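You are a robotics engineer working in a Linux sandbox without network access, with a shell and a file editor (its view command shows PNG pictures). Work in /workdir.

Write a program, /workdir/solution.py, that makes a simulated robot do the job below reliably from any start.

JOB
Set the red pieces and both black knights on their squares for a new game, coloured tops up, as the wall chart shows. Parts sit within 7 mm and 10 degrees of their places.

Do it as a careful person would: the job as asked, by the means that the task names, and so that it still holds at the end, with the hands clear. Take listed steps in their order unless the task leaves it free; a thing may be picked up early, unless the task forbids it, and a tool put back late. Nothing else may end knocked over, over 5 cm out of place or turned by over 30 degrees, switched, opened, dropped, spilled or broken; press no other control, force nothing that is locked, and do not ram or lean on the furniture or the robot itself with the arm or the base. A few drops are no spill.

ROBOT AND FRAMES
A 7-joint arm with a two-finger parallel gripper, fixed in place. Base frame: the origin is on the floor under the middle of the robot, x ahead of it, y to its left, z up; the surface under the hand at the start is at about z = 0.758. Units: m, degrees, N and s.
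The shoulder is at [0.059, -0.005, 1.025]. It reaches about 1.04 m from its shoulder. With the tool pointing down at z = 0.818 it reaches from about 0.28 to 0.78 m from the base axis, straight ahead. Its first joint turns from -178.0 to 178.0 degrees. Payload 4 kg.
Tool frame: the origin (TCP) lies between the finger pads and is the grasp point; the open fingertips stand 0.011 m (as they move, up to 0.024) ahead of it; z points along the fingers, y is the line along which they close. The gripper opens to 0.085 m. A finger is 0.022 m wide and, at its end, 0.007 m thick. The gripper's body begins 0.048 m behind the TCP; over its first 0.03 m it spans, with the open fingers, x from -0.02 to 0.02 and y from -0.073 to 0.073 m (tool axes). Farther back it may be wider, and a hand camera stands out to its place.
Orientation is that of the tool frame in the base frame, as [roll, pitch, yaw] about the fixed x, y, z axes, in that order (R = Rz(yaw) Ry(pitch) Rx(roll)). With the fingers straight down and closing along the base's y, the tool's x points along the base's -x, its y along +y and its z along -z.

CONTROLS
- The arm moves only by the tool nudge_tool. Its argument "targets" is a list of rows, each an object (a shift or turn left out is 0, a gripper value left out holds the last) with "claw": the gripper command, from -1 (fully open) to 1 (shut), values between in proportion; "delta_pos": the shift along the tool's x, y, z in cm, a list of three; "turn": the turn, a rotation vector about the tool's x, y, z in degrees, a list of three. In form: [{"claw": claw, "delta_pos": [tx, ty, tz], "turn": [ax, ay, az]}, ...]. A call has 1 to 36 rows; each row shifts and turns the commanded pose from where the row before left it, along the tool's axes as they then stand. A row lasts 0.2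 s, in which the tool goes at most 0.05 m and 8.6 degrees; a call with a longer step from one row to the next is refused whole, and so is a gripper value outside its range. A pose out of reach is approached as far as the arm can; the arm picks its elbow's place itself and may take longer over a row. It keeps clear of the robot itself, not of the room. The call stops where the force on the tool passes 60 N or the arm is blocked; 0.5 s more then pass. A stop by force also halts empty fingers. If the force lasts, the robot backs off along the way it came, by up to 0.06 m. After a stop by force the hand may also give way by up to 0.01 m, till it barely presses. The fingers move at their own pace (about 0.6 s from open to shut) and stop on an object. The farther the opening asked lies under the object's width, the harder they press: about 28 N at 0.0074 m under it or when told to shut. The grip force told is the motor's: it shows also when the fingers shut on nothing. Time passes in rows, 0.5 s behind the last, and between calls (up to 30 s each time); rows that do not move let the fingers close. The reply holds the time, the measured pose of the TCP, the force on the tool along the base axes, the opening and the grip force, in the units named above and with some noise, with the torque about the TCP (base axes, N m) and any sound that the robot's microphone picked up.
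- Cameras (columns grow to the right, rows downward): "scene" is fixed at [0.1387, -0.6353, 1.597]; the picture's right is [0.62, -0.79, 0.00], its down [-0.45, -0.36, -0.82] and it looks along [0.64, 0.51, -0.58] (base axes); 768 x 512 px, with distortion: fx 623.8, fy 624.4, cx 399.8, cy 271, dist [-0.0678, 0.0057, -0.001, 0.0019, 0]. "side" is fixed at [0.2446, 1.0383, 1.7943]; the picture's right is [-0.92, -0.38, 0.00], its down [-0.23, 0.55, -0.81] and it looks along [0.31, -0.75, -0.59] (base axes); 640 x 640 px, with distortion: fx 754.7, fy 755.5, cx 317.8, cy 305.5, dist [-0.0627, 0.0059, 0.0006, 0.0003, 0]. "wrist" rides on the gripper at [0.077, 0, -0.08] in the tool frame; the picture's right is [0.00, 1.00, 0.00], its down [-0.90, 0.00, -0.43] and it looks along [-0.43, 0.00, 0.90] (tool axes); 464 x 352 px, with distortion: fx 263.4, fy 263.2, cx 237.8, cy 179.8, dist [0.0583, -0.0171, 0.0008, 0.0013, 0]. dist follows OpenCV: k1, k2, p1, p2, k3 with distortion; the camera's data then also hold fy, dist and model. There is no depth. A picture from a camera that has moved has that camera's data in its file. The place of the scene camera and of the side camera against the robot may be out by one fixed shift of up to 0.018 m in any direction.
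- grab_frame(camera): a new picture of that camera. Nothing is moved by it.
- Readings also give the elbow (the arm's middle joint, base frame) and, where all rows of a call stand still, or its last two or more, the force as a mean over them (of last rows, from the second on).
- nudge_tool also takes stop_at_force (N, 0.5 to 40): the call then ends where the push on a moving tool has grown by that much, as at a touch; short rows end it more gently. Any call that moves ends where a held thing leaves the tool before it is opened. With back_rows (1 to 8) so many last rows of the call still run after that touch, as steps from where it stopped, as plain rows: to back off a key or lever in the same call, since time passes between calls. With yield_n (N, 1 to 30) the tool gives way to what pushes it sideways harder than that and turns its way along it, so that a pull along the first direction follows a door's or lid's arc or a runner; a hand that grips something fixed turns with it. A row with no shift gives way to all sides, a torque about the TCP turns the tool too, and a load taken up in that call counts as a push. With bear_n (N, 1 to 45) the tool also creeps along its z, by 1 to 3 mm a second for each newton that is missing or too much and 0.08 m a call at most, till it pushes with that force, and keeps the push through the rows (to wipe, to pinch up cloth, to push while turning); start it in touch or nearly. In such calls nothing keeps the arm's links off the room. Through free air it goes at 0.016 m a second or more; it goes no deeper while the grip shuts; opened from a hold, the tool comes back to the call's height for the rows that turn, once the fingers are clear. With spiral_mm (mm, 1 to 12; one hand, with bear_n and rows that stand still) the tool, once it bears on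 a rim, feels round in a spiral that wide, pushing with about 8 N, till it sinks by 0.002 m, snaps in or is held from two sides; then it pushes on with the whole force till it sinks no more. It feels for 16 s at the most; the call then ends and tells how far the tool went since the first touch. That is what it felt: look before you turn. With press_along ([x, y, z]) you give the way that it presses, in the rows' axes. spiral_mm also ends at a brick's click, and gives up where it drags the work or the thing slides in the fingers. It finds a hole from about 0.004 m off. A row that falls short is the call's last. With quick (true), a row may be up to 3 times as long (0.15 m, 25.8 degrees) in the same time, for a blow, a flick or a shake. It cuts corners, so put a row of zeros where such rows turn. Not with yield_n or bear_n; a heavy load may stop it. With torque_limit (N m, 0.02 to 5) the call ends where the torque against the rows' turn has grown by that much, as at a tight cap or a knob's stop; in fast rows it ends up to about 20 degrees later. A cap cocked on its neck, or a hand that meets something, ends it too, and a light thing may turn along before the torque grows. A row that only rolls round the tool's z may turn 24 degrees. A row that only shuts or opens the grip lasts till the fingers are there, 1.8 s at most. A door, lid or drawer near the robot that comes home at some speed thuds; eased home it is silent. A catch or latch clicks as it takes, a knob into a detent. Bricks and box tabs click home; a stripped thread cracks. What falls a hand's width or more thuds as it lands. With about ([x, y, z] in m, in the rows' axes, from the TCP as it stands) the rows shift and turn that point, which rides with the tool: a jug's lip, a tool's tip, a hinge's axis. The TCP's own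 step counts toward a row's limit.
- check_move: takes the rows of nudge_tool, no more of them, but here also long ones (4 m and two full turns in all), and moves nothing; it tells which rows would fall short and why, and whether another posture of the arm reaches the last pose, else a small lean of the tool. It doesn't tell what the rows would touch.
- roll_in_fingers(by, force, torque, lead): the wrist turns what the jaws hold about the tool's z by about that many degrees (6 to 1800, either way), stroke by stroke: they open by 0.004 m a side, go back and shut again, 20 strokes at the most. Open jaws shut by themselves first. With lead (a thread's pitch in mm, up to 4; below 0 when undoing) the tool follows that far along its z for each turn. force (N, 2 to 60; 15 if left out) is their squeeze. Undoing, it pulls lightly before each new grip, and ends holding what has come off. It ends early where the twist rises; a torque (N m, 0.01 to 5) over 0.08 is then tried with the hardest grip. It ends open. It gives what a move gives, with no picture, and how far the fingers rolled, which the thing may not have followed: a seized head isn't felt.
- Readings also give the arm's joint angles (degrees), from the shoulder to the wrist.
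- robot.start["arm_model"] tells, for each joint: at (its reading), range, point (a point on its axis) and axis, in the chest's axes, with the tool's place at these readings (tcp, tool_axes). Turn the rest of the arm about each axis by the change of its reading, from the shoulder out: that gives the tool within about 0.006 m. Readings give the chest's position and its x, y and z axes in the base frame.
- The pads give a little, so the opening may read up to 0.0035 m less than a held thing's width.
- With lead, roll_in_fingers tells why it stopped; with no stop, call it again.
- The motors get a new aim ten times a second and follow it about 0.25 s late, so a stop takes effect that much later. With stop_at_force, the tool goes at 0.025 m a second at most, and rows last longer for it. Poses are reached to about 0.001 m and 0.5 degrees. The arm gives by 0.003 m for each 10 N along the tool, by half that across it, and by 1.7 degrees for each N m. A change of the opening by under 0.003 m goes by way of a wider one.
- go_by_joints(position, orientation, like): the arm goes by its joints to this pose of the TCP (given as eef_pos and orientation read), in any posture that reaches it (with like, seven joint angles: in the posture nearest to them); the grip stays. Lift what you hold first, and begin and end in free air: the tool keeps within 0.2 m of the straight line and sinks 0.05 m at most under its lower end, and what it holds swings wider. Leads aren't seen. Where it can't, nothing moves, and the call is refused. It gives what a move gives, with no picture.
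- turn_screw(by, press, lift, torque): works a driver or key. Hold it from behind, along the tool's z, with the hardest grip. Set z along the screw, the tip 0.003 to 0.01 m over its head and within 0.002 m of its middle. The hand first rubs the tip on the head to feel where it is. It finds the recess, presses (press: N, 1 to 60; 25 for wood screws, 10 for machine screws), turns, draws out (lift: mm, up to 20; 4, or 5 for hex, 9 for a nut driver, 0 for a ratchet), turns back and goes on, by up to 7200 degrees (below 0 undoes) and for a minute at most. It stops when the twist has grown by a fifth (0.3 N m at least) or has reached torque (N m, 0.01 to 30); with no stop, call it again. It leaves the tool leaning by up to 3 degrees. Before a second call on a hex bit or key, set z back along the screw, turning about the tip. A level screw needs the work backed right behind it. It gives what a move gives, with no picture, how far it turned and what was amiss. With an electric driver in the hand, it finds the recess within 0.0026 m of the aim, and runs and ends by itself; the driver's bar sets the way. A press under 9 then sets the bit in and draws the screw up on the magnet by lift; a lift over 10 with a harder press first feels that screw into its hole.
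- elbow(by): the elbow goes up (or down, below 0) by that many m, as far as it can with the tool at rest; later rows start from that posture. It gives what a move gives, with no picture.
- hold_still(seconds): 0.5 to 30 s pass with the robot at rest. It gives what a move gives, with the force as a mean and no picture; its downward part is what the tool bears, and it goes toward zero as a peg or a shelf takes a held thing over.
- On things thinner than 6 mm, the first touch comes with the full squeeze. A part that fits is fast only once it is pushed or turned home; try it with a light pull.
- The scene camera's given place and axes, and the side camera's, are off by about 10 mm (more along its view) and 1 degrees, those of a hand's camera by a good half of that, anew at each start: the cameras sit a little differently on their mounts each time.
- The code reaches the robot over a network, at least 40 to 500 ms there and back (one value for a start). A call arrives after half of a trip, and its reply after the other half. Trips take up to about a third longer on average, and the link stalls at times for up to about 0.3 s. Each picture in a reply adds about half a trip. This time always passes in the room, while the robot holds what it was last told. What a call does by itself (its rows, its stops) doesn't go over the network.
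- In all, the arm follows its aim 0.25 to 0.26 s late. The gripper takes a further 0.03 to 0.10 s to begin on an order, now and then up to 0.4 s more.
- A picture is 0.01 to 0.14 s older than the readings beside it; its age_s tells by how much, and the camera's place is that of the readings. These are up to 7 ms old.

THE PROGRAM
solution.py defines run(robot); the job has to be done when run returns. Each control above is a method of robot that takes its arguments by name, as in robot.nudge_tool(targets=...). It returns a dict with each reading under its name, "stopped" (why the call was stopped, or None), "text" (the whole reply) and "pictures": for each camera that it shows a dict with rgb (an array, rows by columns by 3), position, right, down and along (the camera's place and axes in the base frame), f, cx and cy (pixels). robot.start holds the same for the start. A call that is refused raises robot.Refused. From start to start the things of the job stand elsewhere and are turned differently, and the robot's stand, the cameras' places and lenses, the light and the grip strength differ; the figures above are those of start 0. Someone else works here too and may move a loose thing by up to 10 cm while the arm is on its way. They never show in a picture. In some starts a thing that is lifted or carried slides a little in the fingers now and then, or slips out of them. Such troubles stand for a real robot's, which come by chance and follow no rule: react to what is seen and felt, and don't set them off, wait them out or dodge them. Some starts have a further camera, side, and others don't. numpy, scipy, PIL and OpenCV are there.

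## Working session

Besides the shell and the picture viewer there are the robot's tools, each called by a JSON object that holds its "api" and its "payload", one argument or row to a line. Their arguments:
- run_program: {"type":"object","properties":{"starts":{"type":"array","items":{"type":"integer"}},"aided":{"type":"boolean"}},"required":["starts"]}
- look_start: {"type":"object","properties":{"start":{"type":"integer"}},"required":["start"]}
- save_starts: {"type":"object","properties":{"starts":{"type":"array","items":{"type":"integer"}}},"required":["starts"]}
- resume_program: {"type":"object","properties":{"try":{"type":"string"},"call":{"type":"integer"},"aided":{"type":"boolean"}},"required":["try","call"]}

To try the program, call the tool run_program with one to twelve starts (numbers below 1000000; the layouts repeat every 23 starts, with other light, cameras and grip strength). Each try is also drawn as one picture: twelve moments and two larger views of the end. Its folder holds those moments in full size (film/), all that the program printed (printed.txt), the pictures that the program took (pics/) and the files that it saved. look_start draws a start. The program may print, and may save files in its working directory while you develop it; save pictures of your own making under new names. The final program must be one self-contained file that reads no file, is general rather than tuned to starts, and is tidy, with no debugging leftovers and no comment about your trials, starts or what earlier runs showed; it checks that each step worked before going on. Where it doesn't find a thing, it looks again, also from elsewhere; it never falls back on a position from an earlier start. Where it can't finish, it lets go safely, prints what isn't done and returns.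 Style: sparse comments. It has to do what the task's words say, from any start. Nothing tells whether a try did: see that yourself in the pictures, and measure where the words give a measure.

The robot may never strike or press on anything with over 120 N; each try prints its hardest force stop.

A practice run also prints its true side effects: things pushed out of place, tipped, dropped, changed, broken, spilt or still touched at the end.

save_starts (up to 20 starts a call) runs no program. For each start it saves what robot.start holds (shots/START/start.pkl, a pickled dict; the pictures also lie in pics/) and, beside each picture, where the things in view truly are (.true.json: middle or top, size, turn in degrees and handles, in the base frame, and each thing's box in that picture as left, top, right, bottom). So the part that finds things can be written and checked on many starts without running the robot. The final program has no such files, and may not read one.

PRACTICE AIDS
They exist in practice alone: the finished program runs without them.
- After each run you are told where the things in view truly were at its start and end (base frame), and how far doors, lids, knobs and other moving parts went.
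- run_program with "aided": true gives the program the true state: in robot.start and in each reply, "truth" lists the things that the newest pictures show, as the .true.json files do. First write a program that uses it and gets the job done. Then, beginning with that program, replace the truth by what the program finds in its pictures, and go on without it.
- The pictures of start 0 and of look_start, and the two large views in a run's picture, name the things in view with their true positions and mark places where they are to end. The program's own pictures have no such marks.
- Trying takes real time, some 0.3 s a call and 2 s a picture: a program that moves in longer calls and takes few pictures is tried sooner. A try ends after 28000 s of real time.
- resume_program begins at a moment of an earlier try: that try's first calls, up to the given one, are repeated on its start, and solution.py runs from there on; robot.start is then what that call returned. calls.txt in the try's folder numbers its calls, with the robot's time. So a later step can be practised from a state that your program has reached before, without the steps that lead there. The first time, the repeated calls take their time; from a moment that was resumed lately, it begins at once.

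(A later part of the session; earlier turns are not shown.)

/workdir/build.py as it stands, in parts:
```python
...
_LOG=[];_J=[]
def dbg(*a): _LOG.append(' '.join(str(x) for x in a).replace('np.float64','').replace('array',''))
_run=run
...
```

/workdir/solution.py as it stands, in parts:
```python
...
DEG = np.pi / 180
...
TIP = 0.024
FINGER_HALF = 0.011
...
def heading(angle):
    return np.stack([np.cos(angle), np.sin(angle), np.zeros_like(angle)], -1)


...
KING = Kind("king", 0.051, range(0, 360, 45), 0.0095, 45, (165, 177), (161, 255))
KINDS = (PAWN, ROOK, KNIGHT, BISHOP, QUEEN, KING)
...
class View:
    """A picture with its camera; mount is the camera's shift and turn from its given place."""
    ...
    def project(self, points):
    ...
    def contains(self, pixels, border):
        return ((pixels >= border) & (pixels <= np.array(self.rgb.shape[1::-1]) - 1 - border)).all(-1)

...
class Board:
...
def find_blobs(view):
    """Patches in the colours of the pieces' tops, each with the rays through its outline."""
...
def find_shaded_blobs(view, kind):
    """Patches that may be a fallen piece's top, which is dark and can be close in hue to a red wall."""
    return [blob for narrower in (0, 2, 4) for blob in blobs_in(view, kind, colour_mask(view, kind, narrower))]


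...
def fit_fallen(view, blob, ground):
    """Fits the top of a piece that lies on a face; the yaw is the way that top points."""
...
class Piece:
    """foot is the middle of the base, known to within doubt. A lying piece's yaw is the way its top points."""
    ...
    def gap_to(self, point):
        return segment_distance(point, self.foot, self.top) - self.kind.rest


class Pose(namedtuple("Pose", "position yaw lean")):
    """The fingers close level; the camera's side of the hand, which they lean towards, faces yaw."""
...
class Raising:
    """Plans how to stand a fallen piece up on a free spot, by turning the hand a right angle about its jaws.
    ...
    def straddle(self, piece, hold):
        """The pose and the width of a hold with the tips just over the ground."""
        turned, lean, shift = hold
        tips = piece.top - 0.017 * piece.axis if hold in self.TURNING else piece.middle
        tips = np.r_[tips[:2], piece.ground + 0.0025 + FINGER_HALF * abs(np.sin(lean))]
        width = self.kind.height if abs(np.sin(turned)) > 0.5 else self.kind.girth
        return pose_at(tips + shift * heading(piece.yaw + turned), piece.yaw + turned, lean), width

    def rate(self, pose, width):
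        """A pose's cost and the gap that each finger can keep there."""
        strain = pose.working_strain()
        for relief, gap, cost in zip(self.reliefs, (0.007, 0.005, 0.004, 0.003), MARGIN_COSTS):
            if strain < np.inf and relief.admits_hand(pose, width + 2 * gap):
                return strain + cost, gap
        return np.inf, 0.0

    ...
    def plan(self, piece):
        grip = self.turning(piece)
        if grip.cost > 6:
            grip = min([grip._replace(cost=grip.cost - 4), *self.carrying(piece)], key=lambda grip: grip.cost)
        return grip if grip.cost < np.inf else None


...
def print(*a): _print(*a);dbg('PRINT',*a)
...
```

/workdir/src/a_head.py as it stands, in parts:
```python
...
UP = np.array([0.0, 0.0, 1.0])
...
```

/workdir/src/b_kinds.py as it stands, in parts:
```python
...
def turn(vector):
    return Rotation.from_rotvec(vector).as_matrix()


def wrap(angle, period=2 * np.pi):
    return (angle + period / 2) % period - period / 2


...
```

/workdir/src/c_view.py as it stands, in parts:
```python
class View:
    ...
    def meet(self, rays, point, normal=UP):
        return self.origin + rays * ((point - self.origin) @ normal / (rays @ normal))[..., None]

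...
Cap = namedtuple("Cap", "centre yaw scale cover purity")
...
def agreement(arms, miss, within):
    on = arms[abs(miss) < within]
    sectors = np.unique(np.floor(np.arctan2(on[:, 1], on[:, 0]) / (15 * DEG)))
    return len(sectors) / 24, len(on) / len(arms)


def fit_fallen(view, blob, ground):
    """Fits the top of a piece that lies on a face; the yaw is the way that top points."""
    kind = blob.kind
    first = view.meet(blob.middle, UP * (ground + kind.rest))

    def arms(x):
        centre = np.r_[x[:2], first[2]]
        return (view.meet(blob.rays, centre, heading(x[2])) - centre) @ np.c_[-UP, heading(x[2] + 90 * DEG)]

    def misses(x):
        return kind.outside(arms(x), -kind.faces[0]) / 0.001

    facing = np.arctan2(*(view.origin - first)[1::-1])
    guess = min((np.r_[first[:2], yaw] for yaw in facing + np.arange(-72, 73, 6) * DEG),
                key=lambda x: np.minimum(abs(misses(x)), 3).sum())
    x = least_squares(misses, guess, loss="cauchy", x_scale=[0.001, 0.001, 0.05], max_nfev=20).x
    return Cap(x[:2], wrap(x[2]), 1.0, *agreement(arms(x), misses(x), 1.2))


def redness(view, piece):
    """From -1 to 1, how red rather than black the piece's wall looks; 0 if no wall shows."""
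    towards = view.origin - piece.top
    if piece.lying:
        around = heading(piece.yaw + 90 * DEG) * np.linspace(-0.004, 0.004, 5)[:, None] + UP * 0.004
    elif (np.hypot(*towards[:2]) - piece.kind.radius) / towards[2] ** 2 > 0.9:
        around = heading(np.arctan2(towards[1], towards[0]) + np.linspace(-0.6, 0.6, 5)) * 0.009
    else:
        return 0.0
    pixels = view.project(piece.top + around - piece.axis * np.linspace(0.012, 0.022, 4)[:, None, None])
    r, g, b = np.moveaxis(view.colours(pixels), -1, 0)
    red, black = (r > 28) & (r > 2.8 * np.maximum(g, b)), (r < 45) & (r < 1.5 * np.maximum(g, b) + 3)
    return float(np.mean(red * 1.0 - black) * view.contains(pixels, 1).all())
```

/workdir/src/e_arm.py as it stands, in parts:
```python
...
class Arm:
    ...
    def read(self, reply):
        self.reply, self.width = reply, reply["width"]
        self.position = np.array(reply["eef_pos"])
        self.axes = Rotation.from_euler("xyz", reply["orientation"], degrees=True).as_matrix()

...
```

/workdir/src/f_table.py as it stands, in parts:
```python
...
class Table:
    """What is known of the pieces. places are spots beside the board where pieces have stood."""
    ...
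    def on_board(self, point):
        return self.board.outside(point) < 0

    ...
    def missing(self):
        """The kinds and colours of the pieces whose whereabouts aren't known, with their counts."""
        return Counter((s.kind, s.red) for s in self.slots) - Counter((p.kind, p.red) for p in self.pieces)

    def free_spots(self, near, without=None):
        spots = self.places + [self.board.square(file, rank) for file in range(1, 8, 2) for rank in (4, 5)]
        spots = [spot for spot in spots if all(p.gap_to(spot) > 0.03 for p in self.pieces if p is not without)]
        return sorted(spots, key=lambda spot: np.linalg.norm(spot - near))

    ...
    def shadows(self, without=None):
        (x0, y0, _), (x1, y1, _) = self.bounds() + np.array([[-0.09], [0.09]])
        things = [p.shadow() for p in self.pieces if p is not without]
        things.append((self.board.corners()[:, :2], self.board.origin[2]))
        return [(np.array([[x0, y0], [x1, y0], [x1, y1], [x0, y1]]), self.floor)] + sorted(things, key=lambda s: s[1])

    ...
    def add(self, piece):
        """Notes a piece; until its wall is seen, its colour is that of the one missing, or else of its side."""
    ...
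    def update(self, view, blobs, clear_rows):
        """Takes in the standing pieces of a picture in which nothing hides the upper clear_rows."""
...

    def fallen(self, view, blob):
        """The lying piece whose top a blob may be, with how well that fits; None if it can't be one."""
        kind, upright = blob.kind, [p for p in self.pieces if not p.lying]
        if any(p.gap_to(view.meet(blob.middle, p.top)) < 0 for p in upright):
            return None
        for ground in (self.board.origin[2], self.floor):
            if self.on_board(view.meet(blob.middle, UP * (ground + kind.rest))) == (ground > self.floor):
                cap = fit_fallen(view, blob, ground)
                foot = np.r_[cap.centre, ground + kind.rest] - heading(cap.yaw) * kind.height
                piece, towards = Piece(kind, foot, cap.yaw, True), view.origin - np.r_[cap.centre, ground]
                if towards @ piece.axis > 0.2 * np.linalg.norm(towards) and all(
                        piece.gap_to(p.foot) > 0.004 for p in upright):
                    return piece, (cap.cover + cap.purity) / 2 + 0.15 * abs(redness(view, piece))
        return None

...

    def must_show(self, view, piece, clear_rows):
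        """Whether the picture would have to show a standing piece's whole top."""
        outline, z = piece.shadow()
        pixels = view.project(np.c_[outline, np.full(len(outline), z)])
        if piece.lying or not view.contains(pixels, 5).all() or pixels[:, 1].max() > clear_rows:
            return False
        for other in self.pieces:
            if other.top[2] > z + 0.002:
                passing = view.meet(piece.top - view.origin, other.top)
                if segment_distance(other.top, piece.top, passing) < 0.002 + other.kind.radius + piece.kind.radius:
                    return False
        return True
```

{"api": "resume_program", "payload": {
  "try": "runs/013_start3",
  "call": 184
}}

```text
start 3: the program ran to its end; ended at 2337 s after 1433 calls; force stops 0; side effects: none; picture: runs/015_start3/film.png
truly, at the start (base frame, m): chess pawn middle [0.522, -0.026, 0.773], turned -101.0 degrees; chess pawn middle [0.674, -0.07, 0.773], turned 47.0 degrees; chess pawn middle [0.631, -0.111, 0.773], turned 106.0 degrees; chess pawn middle [0.74, -0.215, 0.773], turned -50.0 degrees; chess pawn middle [0.583, -0.052, 0.773], turned 49.0 degrees; chess pawn middle [0.795, -0.127, 0.773], turned -79.0 degrees; chess pawn middle [0.622, -0.029, 0.773], turned 160.0 degrees; chess pawn middle [0.716, -0.03, 0.773], turned -138.0 degrees; chess rook middle [0.832, -0.071, 0.775], turned 42.0 degrees; chess knight middle [0.573, -0.184, 0.778], turned 139.0 degrees; chess bishop middle [0.624, -0.194, 0.778], turned -93.0 degrees; chess queen middle [0.67, -0.144, 0.781], turned -76.0 degrees; chess king middle [0.54, -0.078, 0.783], turned -43.0 degrees; chess bishop middle [0.737, -0.086, 0.778], turned 80.0 degrees; chess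 knight middle [0.522, -0.19, 0.778], turned -73.0 degrees; chess rook middle [0.804, -0.206, 0.775], turned 34.0 degrees
truly, at the end (base frame, m): chess pawn middle [0.602, 0.078, 0.793], turned 3.0 degrees; chess pawn middle [0.713, 0.078, 0.793], turned 73.0 degrees; chess pawn middle [0.659, 0.078, 0.793], turned 131.0 degrees; chess pawn middle [0.77, 0.077, 0.793], turned -118.0 degrees; chess pawn middle [0.725, 0.116, 0.787], turned -168.0 degrees; chess pawn middle [0.798, 0.077, 0.793], turned -136.0 degrees; chess pawn middle [0.685, 0.078, 0.793], turned 155.0 degrees; chess pawn middle [0.743, 0.078, 0.793], turned -173.0 degrees; chess rook middle [0.601, 0.049, 0.795], turned 179.0 degrees; chess knight middle [0.771, 0.049, 0.798], turned -162.0 degrees; chess bishop middle [0.675, -0.019, 0.778], turned -90.0 degrees; chess queen middle [0.714, 0.051, 0.801], turned -30.0 degrees; chess king middle [0.521, -0.026, 0.767], turned -96.0 degrees; chess bishop middle [0.741, 0.05, 0.798], turned 1.0 degrees; chess knight middle [0.75, -0.165, 0.767], turned -175.0 degrees; chess rook middle [0.798, 0.05, 0.795], turned 90.0 degrees
fallen knight: the fingers find no room
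fallen knight: the fingers find no room
fallen knight: the fingers find no room
fallen knight: the fingers find no room
fallen knight: the fingers find no room
fallen knight: the fingers find no room
fallen knight: the fingers find no room
fallen knight: the fingers find no room
fallen pawn: the fingers find no room
fallen pawn: the fingers find no room
fallen pawn: the fingers find no room
fallen pawn: the fingers find no room
fallen pawn: the fingers find no room
fallen pawn: the fingers find no room
fallen pawn: the fingers find no room
fallen pawn: the fingers find no room
fallen king: the fingers find no room
fallen king: the king is no longer where it was
fallen king: the fingers find no room
fallen king: the fingers find no room
fallen king: the king is no longer where it was
fallen king: the fingers find no room
fallen king: the king is no longer where it was
F8: the bishop came down on something
F8: the bishop came down on something
F8: the bishop came down on something
F8: the bishop came down on something
F8: the bishop came down on something
F8: the bishop came down on something
F8: the bishop came down on something
F8: the bishop came down on something
F7: the pawn came down on something
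F7: the pawn came down on something
F7: the pawn came down on something
F7: the pawn came down on something
G7: the pawn came down on something
G7: the pawn came down on something
G7: the pawn came down on something
G7: the pawn came down on something
G7: the pawn came down on something
G7: the pawn came down on something
G7: the pawn came down on something
G7: the pawn came down on something
Not done: knight on G1, king on E8, bishop on F8, knight on G8, pawn on G7
```

```bash
cd /workdir; grep -v -e rows -e '^   pic' -e search -e 'hover shift' runs/015_start3/dbg.txt | sed 's/  */ /g' | cut -c1-170 | head -120
```

```text
survey 25 [('knight', False, 1), ('rook', True, 1), ('pawn', True, 1), ('knight', True, 1), ('bishop', True, 1), ('queen', True, 1), ('king', True, 1)]
fallen queen [631.7 317. 767.4] -103 1.0
fallen bishop [742.2 178.8 786.4] 151 0.99
fallen knight [618.6 371.8 767. ] -41 0.91
fallen pawn [724.4 115. 786.4] 101 1.0
fallen king [643.5 58.6 786.7] -37 1.03
fallen knight [ 747.7 -164.8 767. ] 96 1.06
fallen rook [666.2 159.4 786.7] -31 1.05
== raise queen 390.3
 plan [636.5 339.1 767.4] score 1.7 depth 0.007 lean 0 yaw 77>80 gaps 0.007 0.007 goal [606. 156.7 786.4] -100 True 0
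 gripped 0.0208 of 0.0212 38.5
 touch dz 0.3
 after [0.6 1.5 0. ] -0.4 True
== raise bishop 423.8
 plan [759.5 168.7 786.4] score 4.1 depth 0.004 lean 15 yaw 60>50 gaps 0.007 0.007 goal [785.3 120.5 786.4] 140 True 15
 gripped 0.0405 of 0.04 34.9
 touch dz 0.3
 after [ 0.2 -0.2 0. ] -0.1 True
== raise knight 451.8
PRINT fallen knight: the fingers find no room
== raise knight 460.0
PRINT fallen knight: the fingers find no room
== raise knight 470.9
PRINT fallen knight: the fingers find no room
== raise knight 481.6
PRINT fallen knight: the fingers find no room
== raise knight 492.4
PRINT fallen knight: the fingers find no room
== raise knight 503.3
PRINT fallen knight: the fingers find no room
== raise knight 513.9
PRINT fallen knight: the fingers find no room
== raise knight 524.5
PRINT fallen knight: the fingers find no room
== raise pawn 535.3
PRINT fallen pawn: the fingers find no room
== raise pawn 543.9
PRINT fallen pawn: the fingers find no room
== raise pawn 552.3
PRINT fallen pawn: the fingers find no room
== raise pawn 560.5
PRINT fallen pawn: the fingers find no room
== raise pawn 568.8
PRINT fallen pawn: the fingers find no room
== raise pawn 576.8
PRINT fallen pawn: the fingers find no room
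== raise pawn 585.0
PRINT fallen pawn: the fingers find no room
== raise pawn 593.4
PRINT fallen pawn: the fingers find no room
== raise king 601.5
PRINT fallen king: the fingers find no room
== raise king 610.8
PRINT fallen king: the king is no longer where it was
fallen king [643.3 58.2 786.7] -36 0.99
== raise rook 683.8
 plan [651. 168.4 786.7] score 1.8 depth 0.007 lean 0 yaw -31>-60 gaps 0.007 0.007 goal [649.2 149. 786.7] -60 True 0
 gripped 0.0188 of 0.019 35.1
 touch dz 0.5
 after [ 0.7 -0.1 0. ] -0.5 True
== raise queen 714.8
 plan [605.6 158.7 786.4] score 1.0 depth -0.002 lean 55 yaw 81>-40 gaps 0.007 0.007 goal [602. 134.1 777.2] -40 False -35
 gripped 0.0213 of 0.0212 44.1
 touch dz 1.2
 after [ 0.7 -2.5 0. ] 2.5 True
== raise bishop 749.8
 plan [786. 120.9 786.4] score 2.7 depth 0.002 lean -25 yaw 140>80 gaps 0.005 0.007 goal [770. 133.4 777.2] 80 False 65
 gripped 0.0185 of 0.0184 34.7
 touch dz 0.5
 after [0.8 1.1 0. ] -1.5 True
== raise king 784.5
PRINT fallen king: the fingers find no room
== raise king 796.8
PRINT fallen king: the fingers find no room
== raise king 808.5
PRINT fallen king: the king is no longer where it was
fallen king [643.4 58.2 786.7] -36 0.99
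== raise rook 879.6
 plan [650.3 149. 786.7] score 1.1 depth 0.001 lean -35 yaw -61>80 gaps 0.007 0.007 goal [658. 133.8 777.2] 80 False 55
 gripped 0.0189 of 0.019 36.5
 touch dz 1.5
 after [-0.2 -0.7 0. ] -0.4 True
== raise king 915.6
PRINT fallen king: the fingers find no room
== raise king 929.3
PRINT fallen king: the king is no longer where it was
== B1 1029.2
 plan [527.9 383.3 758.2] score 6.6 depth 0.006 lean 15 yaw 13>18 gaps 0.005 0.0025 goal [770.5 248.9 777.2] -0 False 15
 gripped 0.0197 of 0.0197 31.8
 touch dz 1.6
 down [0.4 0.3] 1.01 1.0
 after [0.2 0. 0. ] -0.8 True
== A8 1058.0
 plan [ 803.5 -206.2 758.2] score 0.5 depth 0.020 lean 20 yaw -56>-0 gaps 0.005 0.003 goal [797.7 49.3 777.2] -0 False 20
 gripped 0.0187 of 0.019 31.2
 touch dz 1.1
 down [ 0.3 -0. ] 0.985 1.0
 after [0.4 0.2 0. ] -0.4 True
== A7 1086.4
 plan [ 794.7 -127.5 758.2] score 2.2 depth 0.021 lean 25 yaw -3>-60 gaps 0.005 0.0025 goal [797.8 77.3 777.2] -0 False 25
 gripped 0.0184 of 0.0184 35.4
 touch dz 2.0
 down [-0.6 -1.5] 1.007 0.96
 touch dz 1.9
 down [1.3 1.2] 1.007 0.96
 touch dz 1.9
 down [0.6 0.1] 1.007 1.0
 after [ 0.5 -0.1 0. ] 5.3 True
== B8 1124.3
 plan [ 572.8 -183.6 758.2] score 0.9 depth 0.020 lean 10 yaw -41>18 gaps 0.005 0.003 goal [769.7 49.4 777.2] -0 False 10
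 gripped 0.0194 of 0.0197 33.1
 touch dz 1.0
 down [ 0. -2.3] 0.996 1.0
 touch dz 1.1
 down [0.5 0.7] 0.996 1.0
 after [1. 0.1 0. ] 1.0 True
== B7 1159.4
 plan [ 739.8 -215.1 758.2] score 1.7 depth 0.021 lean 15 yaw 23>-45 gaps 0.005 0.0025 goal [769.8 77.4 777.2] -0 False 15
 gripped 0.0181 of 0.0184 36.0
 touch dz 1.2
```

```bash
cd /workdir; grep -v -e rows -e 'hover shift' -e gripped -e search runs/015_start3/dbg.txt | sed 's/  */ /g' | cut -c1-150 | awk '/== F8/{c++} c==1||c==2' | head -40;  grep -v -e rows -e 'hover shift' -e gripped -e search runs/015_start3/dbg.txt | sed 's/  */ /g' | cut -c1-150 | awk '/== G7/{c++} c==1' | head -20; grep -v -e rows -e 'hover shift' -e gripped -e search runs/015_start3/dbg.txt | sed 's/  */ /g' | cut -c1-150 | awk '/== F7/{c++} c==1||c==5' | head -30
```

```text
== F8 1344.5
 pic 262
 plan [ 623.4 -194.7 758.2] score 0.0 depth 0.020 lean 10 yaw -3>-0 gaps 0.005 0.003 goal [657.7 49.8 777.2] -0 False 10
 pic 263
 pic 264
 touch dz 19.4
 pic 265
 down [-13.4 -1. ] 1.096 0.58
PRINT F8: the bishop came down on something
 pic 266
 touch dz -0.3
 pic 267
 down [-0.2 0.2] 0.999 1.0
 pic 268
 after [-0.1 -0.5 0. ] -1.0 True
 pic 269
== F8 1385.9
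 pic 270
 plan [674.1 -20.1 758.2] score 0.0 depth 0.020 lean 10 yaw -1>-0 gaps 0.005 0.003 goal [657.7 49.8 777.2] -0 False 10
 pic 271
 pic 272
 touch dz 20.2
 pic 273
 down [-14.2 -0.9] 1.091 0.62
PRINT F8: the bishop came down on something
 pic 274
 touch dz 0.7
 pic 275
 down [0.1 0.2] 0.997 1.0
 pic 276
 after [-0.2 -0.1 0. ] -0.4 True
 pic 277
== G7 1855.0
 pic 367
 plan [521.3 -26. 758.2] score 0.0 depth 0.020 lean 10 yaw -8>15 gaps 0.005 0.003 goal [629.8 77.9 777.2] -0 False 10
 pic 368
 pic 369
 touch dz 19.8
 pic 370
 down [-10.5 -3.4] 1.197 1.0
PRINT G7: the pawn came down on something
 pic 371
 touch dz 0.7
 pic 372
 down [-1.7 -1.5] 0.997 1.0
 touch dz 0.9
 pic 373
 down [-0.1 0.2] 0.998 1.0
 pic 374
 after [0.8 1.4 0. ] 0.2 True
 pic 375
== F7 1650.4
 pic 326
 plan [ 631.1 -111.2 758.2] score 0.0 depth 0.020 lean 10 yaw -10>15 gaps 0.005 0.003 goal [657.8 77.8 777.2] -0 False 10
 pic 327
 pic 328
 touch dz 12.3
 pic 329
 down [-8.3 -2.5] 1.126 1.0
PRINT F7: the pawn came down on something
 pic 330
 touch dz 0.6
 pic 331
 down [-2. -0.2] 1.005 1.0
 touch dz 0.6
 pic 332
 down [-0.6 -0.7] 1.008 1.0
 pic 333
 after [-0.7 -0.1 0. ] 4.0 True
 pic 334
== F7 1819.4
 pic 360
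 plan [602.4 134.7 777.2] score 0.0 depth 0.020 lean 10 yaw 18>15 gaps 0.005 0.003 goal [657.8 77.8 777.2] -0 False 10
 pic 361
 pic 362
 touch dz 6.5
 pic 363
 down [-3.8 -1.6] 1.078 1.0
 touch dz 0.2
 pic 364
 down [3.3 1.4] 1.013 1.0
```

```bash
cd /workdir; grep -v -e rows runs/015_start3/dbg.txt | sed 's/  */ /g' | cut -c1-60 | awk '/raise king 610/{c++} c==1' | head -14;  grep -v -e rows runs/015_start3/dbg.txt | sed 's/  */ /g' | cut -c1-60 | awk '/raise king 929/{c++} c==1' | head -14; grep -v -e rows runs/015_start3/dbg.txt | grep -B3 'raise knight 451'| cut -c1-60 ; grep -v -e rows runs/015_start3/dbg.txt | grep -B3 'raise queen 390'| cut -c1-60
```

```text
== raise king 610.8
 pic 74
 pic 75
 pic 76
 pic 77
 pic 78
PRINT fallen king: the king is no longer where it was
 pic 79
search [729.9 70.5 786.7] [('king', True, 1)]
 pic 80
search [674.9 165.8 786.7] [('king', True, 1)]
 pic 81
search [564.9 165.8 786.7] [('king', True, 1)]
 pic 82
== raise king 929.3
 pic 161
 pic 162
 pic 163
 pic 164
 pic 165
PRINT fallen king: the king is no longer where it was
 pic 166
search [730.3 71.3 786.7] [('king', True, 1)]
 pic 167
search [675.3 166.6 786.7] [('king', True, 1)]
 pic 168
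search [565.3 166.6 786.7] [('king', True, 1)]
 pic 169
  touch dz 0.3
   pic 31
  after [ 0.2 -0.2  0. ] -0.1 True
== raise knight 451.8
search [723.   35.6 758.2] [('rook', True, 1)]
   pic 25
fallen rook [666.2 159.4 786.7] -31 1.05
== raise queen 390.3
```

```bash
cd /workdir; cat > t10.py <<'E'
import pickle,sys,cv2,numpy as np
from solution import *
L=pickle.load(open('runs/015_start3/log.pkl','rb'));B=Board(*L['board'])
top=np.array([0.6435,0.0586,0.7867])+heading(-37*DEG)*0.0255
ims=[]
for k in [73,74,75,76,77,78,79,80,161,162,163,164,165,167]:
    v=View(L['pics'][k][0],L['mount']);px=v.project(top);S=5;R=22
    M=np.array([[S,0,S*(R-px[0])],[0,S,S*(R-px[1])]]);im=cv2.warpAffine(v.rgb[:,:,::-1],M,(2*R*S,)*2,flags=cv2.INTER_CUBIC)
    o=[]
    for b in find_shaded_blobs(v,KING):
        p=v.project(v.origin+b.rays)
        if np.linalg.norm(p.mean(0)-px)<15:
            c=fit_fallen(v,b,B.origin[2]);o.append((round(c.cover,2),round(c.purity,2),round(c.yaw/DEG)))
            for q in p: cv2.circle(im,tuple(np.round(M@np.r_[q,1]).astype(int).tolist()),0,(255,255,255),-1)
    c=np.round(px).astype(int);t=v.origin-top
    print(k,o,v.hsv[c[1],c[0]] if v.contains(px,1) else None,round(t@heading(-37*DEG)/np.linalg.norm(t),2))
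    cv2.putText(im,str(k),(3,15),0,0.5,(0,255,255),2);ims.append(im)
cv2.imwrite('v/a.png',np.vstack([np.hstack(ims[:7]),np.hstack(ims[7:])]))
E
python3 t10.py
```

```text
73 [(0.29, 0.55, -64)] [175 169 128] 0.13
74 [(0.75, 0.69, -32), (0.71, 0.7, -31)] [174 201 123] 0.36
75 [(0.67, 0.6, -34), (0.67, 0.61, -40)] [174 194 121] 0.31
76 [(0.67, 0.64, -36), (0.67, 0.6, -36)] [174 197 136] 0.34
77 [(0.29, 0.43, -39)] [176 174 114] 0.18
78 [(0.42, 0.49, -35), (0.42, 0.56, -33)] [175 190 114] 0.24
79 [] [178 183 196] -0.24
80 [] [177 163 114] 0.11
161 [(0.71, 0.7, -33), (0.67, 0.67, -32)] [174 203 122] 0.37
162 [(0.67, 0.68, -31), (0.46, 0.44, -32)] [174 198 120] 0.31
163 [(0.71, 0.6, -34), (0.54, 0.54, -31)] [174 199 128] 0.34
164 [(0.38, 0.45, -37)] [175 176 138] 0.19
165 [(0.46, 0.42, -32), (0.46, 0.48, -30)] [174 190 113] 0.23
167 [] [177 172 104] 0.1
```

View /workdir/v/a.png

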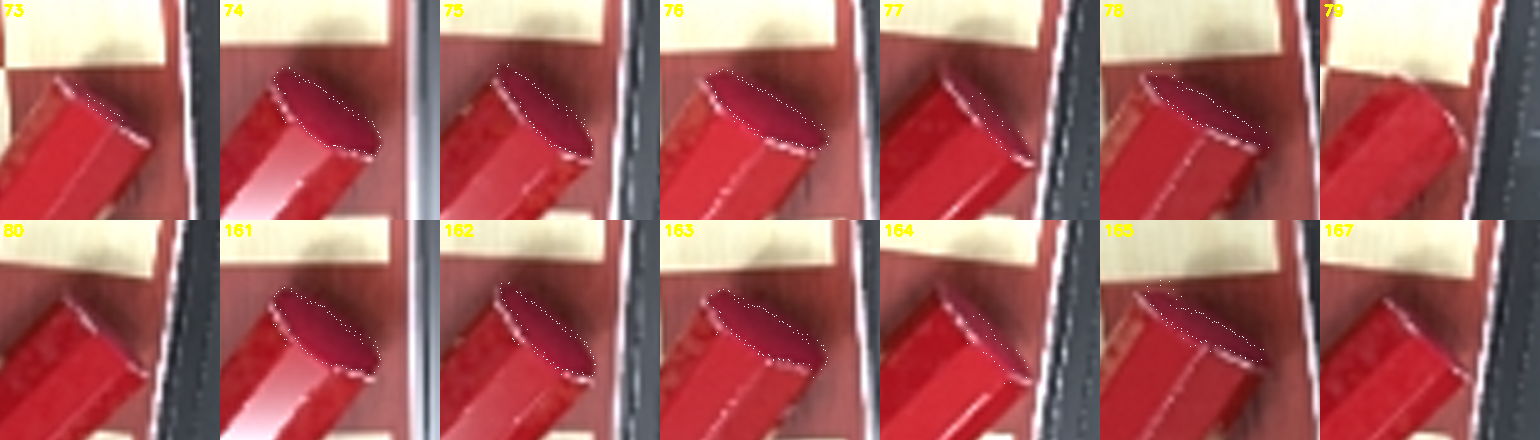

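```bash
cd /workdir; python3 - <<'E'
s=open('src/c_view.py').read()
a=s.index('def fit_fallen(');b=s.index('def redness(')
s=s[:a]+'''def fit_fallen(view, blob, ground):
    """Fits the top of a piece that lies on a face; the yaw is the way that top points."""
    kind, outline = blob.kind, view.project(view.origin + blob.rays)
    first = view.meet(blob.middle, UP * (ground + kind.rest))
    shape = kind.corners @ turn(UP * kind.faces[0])[:2, :2]

    def place(x):
        return np.r_[x[:2], first[2]], np.array([-UP, heading(x[2] + 90 * DEG)])

    def misses(x):
        centre, axes = place(x)
        corners = view.project(centre + shape @ axes)
        outward = (np.roll(corners, -1, 0) - corners)[:, ::-1] * [-1, 1]
        outward /= np.maximum(np.linalg.norm(outward, axis=1, keepdims=True), 1e-9)
        return ((outline[:, None] - corners) * outward).sum(-1).max(1)

    facing = np.arctan2(*(view.origin - first)[1::-1])
    guess = min((np.r_[first[:2], yaw] for yaw in facing + np.arange(-72, 73, 6) * DEG),
                key=lambda x: np.minimum(abs(misses(x)), 3).sum())
    x = least_squares(misses, guess, loss="cauchy", x_scale=[0.001, 0.001, 0.05], max_nfev=20).x
    centre, axes = place(x)
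    arms = (view.meet(blob.rays, centre, heading(x[2])) - centre) @ axes.T
    return Cap(x[:2], wrap(x[2]), 1.0, *agreement(arms, misses(x), 1.0))


'''+s[b:]
open('src/c_view.py','w').write(s)
E
python3 build.py; python3 t10.py;  (python3 t9.py runs/013_start3 runs/014_start5  > /tmp/a.txt &  python3 t9.py runs/014_start7 runs/014_start8 > /tmp/b.txt; wait); cat /tmp/a.txt /tmp/b.txt | cut -c1-110
```

```text
73 [(0.33, 0.91, -31)] [175 169 128] 0.13
74 [(0.83, 0.82, -32), (0.79, 0.75, -32)] [174 201 123] 0.36
75 [(0.75, 0.71, -38), (0.71, 0.68, -39)] [174 194 121] 0.31
76 [(0.75, 0.74, -36), (0.62, 0.62, -35)] [174 197 136] 0.34
77 [(0.5, 0.89, -42)] [176 174 114] 0.18
78 [(0.54, 0.66, -34), (0.42, 0.64, -31)] [175 190 114] 0.24
79 [] [178 183 196] -0.24
80 [] [177 163 114] 0.11
161 [(0.79, 0.8, -33), (0.75, 0.73, -33)] [174 203 122] 0.37
162 [(0.75, 0.64, -36), (0.58, 0.61, -39)] [174 198 120] 0.31
163 [(0.83, 0.72, -35), (0.62, 0.63, -32)] [174 199 128] 0.34
164 [(0.5, 0.83, -39)] [175 176 138] 0.19
165 [(0.62, 0.79, -34), (0.58, 0.76, -30)] [174 190 113] 0.23
167 [] [177 172 104] 0.1
runs/013_start3 30 47.57921075820923
bishop pic17 [739.  187.3 786.4] yaw 144 err 0.7 cover 0.88 pur 0.91 face 0.45 red -0.00 standing False
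bishop pic22 [738.5 188.3 786.4] yaw 142 err 0.6 cover 0.54 pur 0.62 face 0.40 red -0.00 standing False
bishop pic27 [738.3 187.1 786.4] yaw 142 err 1.1 cover 1.00 pur 0.96 face 0.43 red 0.10 standing False
bishop pic4 [ 604.4 -216.1  767.4] yaw 90 err 426.0 cover 0.71 pur 0.82 face 0.26 red 0.00 standing False
king pic10 [643.4  58.7 786.7] yaw -37 err 0.6 cover 0.96 pur 0.90 face 0.48 red 0.60 standing False
king pic15 [641.1  57.7 786.7] yaw -39 err 3.2 cover 0.54 pur 0.82 face 0.18 red -0.00 standing False
king pic20 [643.4  59.2 786.7] yaw -38 err 0.6 cover 0.79 pur 0.79 face 0.29 red 0.25 standing False
king pic28 [ 820.2 -220.9  767.7] yaw 129 err 330.7 cover 0.83 pur 0.74 face 0.31 red 0.00 standing False
king pic31 [643.7  59.  786.7] yaw -38 err 0.3 cover 0.96 pur 0.74 face 0.43 red 0.50 standing False
king pic4 [ 607.6 -195.7  767.7] yaw 10 err 257.3 cover 0.71 pur 0.74 face 0.46 red 0.30 standing False
king pic7 [644.4  60.8 786.7] yaw -40 err 1.8 cover 0.83 pur 0.79 face 0.27 red 0.00 standing False
king pic8 [644.4  59.1 786.7] yaw -38 err 0.4 cover 0.79 pur 0.64 face 0.38 red -0.00 standing False
knight pic0 [617.5 371.9 767. ] yaw -32 err 12.6 cover 0.88 pur 0.94 face 0.35 red -0.95 standing False
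knight pic16 [618.7 371.3 767. ] yaw -35 err 13.3 cover 1.00 pur 0.92 face 0.59 red -0.00 standing False
knight pic17 [618.8 372.5 767. ] yaw -40 err 14.0 cover 0.96 pur 0.95 face 0.31 red -0.70 standing False
knight pic2 [619.  372.3 767. ] yaw -40 err 14.1 cover 0.88 pur 0.98 face 0.34 red -0.75 standing False
knight pic22 [617.8 371.8 767. ] yaw -34 err 12.7 cover 0.92 pur 0.98 face 0.37 red -0.90 standing False
knight pic27 [618.5 371.9 767. ] yaw -37 err 13.4 cover 0.96 pur 0.95 face 0.40 red -0.55 standing False
knight pic3 [618.9 371.4 767. ] yaw -36 err 13.5 cover 0.79 pur 0.79 face 0.62 red -0.00 standing False
knight pic30 [ 747.4 -166.4  767. ] yaw 98 err 1.8 cover 1.00 pur 1.00 face 0.28 red 0.95 standing False
knight pic31 [ 746.8 -166.9  767. ] yaw 98 err 2.2 cover 1.00 pur 1.00 face 0.35 red 0.50 standing False
pawn pic16 [724.6 116.6 786.4] yaw 101 err 0.5 cover 1.00 pur 1.00 face 0.41 red 1.00 standing False
pawn pic17 [724.5 116.2 786.4] yaw 101 err 1.0 cover 0.96 pur 1.00 face 0.47 red 1.00 standing False
queen pic14 [618.3 317.6 767.4] yaw -104 err 0.5 cover 0.88 pur 0.84 face 0.54 red -0.00 standing False
queen pic17 [618.3 317.2 767.4] yaw -105 err 0.9 cover 0.96 pur 0.98 face 0.31 red 1.00 standing False
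queen pic18 [617.9 316.9 767.4] yaw -104 err 1.1 cover 0.83 pur 0.68 face 0.63 red -0.00 standing False
queen pic26 [618.3 317.1 767.4] yaw -106 err 1.0 cover 0.96 pur 1.00 face 0.20 red 1.00 standing False
rook pic15 [665.8 160.  786.7] yaw -32 err 0.2 cover 1.00 pur 0.98 face 0.47 red 0.00 standing False
rook pic20 [666.2 159.3 786.7] yaw -31 err 0.7 cover 0.96 pur 0.97 face 0.46 red 1.00 standing False
rook pic3 [666.1 160.4 786.7] yaw -32 err 0.4 cover 0.67 pur 0.96 face 0.27 red 0.20 standing False
runs/014_start5 3 102.31628036499023

runs/014_start7 4 89.9895088672638
king pic62 [576.8 -81.2 767.5] yaw 36 err 1000.0 cover 0.75 pur 0.74 face 0.32 red -1.00 standing False
rook pic76 [817.1  99.8 786.5] yaw 180 err 1000.0 cover 0.71 pur 0.78 face 0.29 red -0.00 standing False
runs/014_start8 4 96.87546634674072
pawn pic42 [539.5 -48.3 766.5] yaw 103 err 1000.0 cover 0.71 pur 0.77 face 0.31 red -0.85 standing False
queen pic30 [672.8  72.9 766.5] yaw -113 err 1000.0 cover 0.71 pur 0.90 face 0.21 red -0.00 standing False
queen pic48 [657.6 -21.7 766.5] yaw 89 err 1000.0 cover 0.71 pur 0.86 face 0.23 red -0.25 standing False
```

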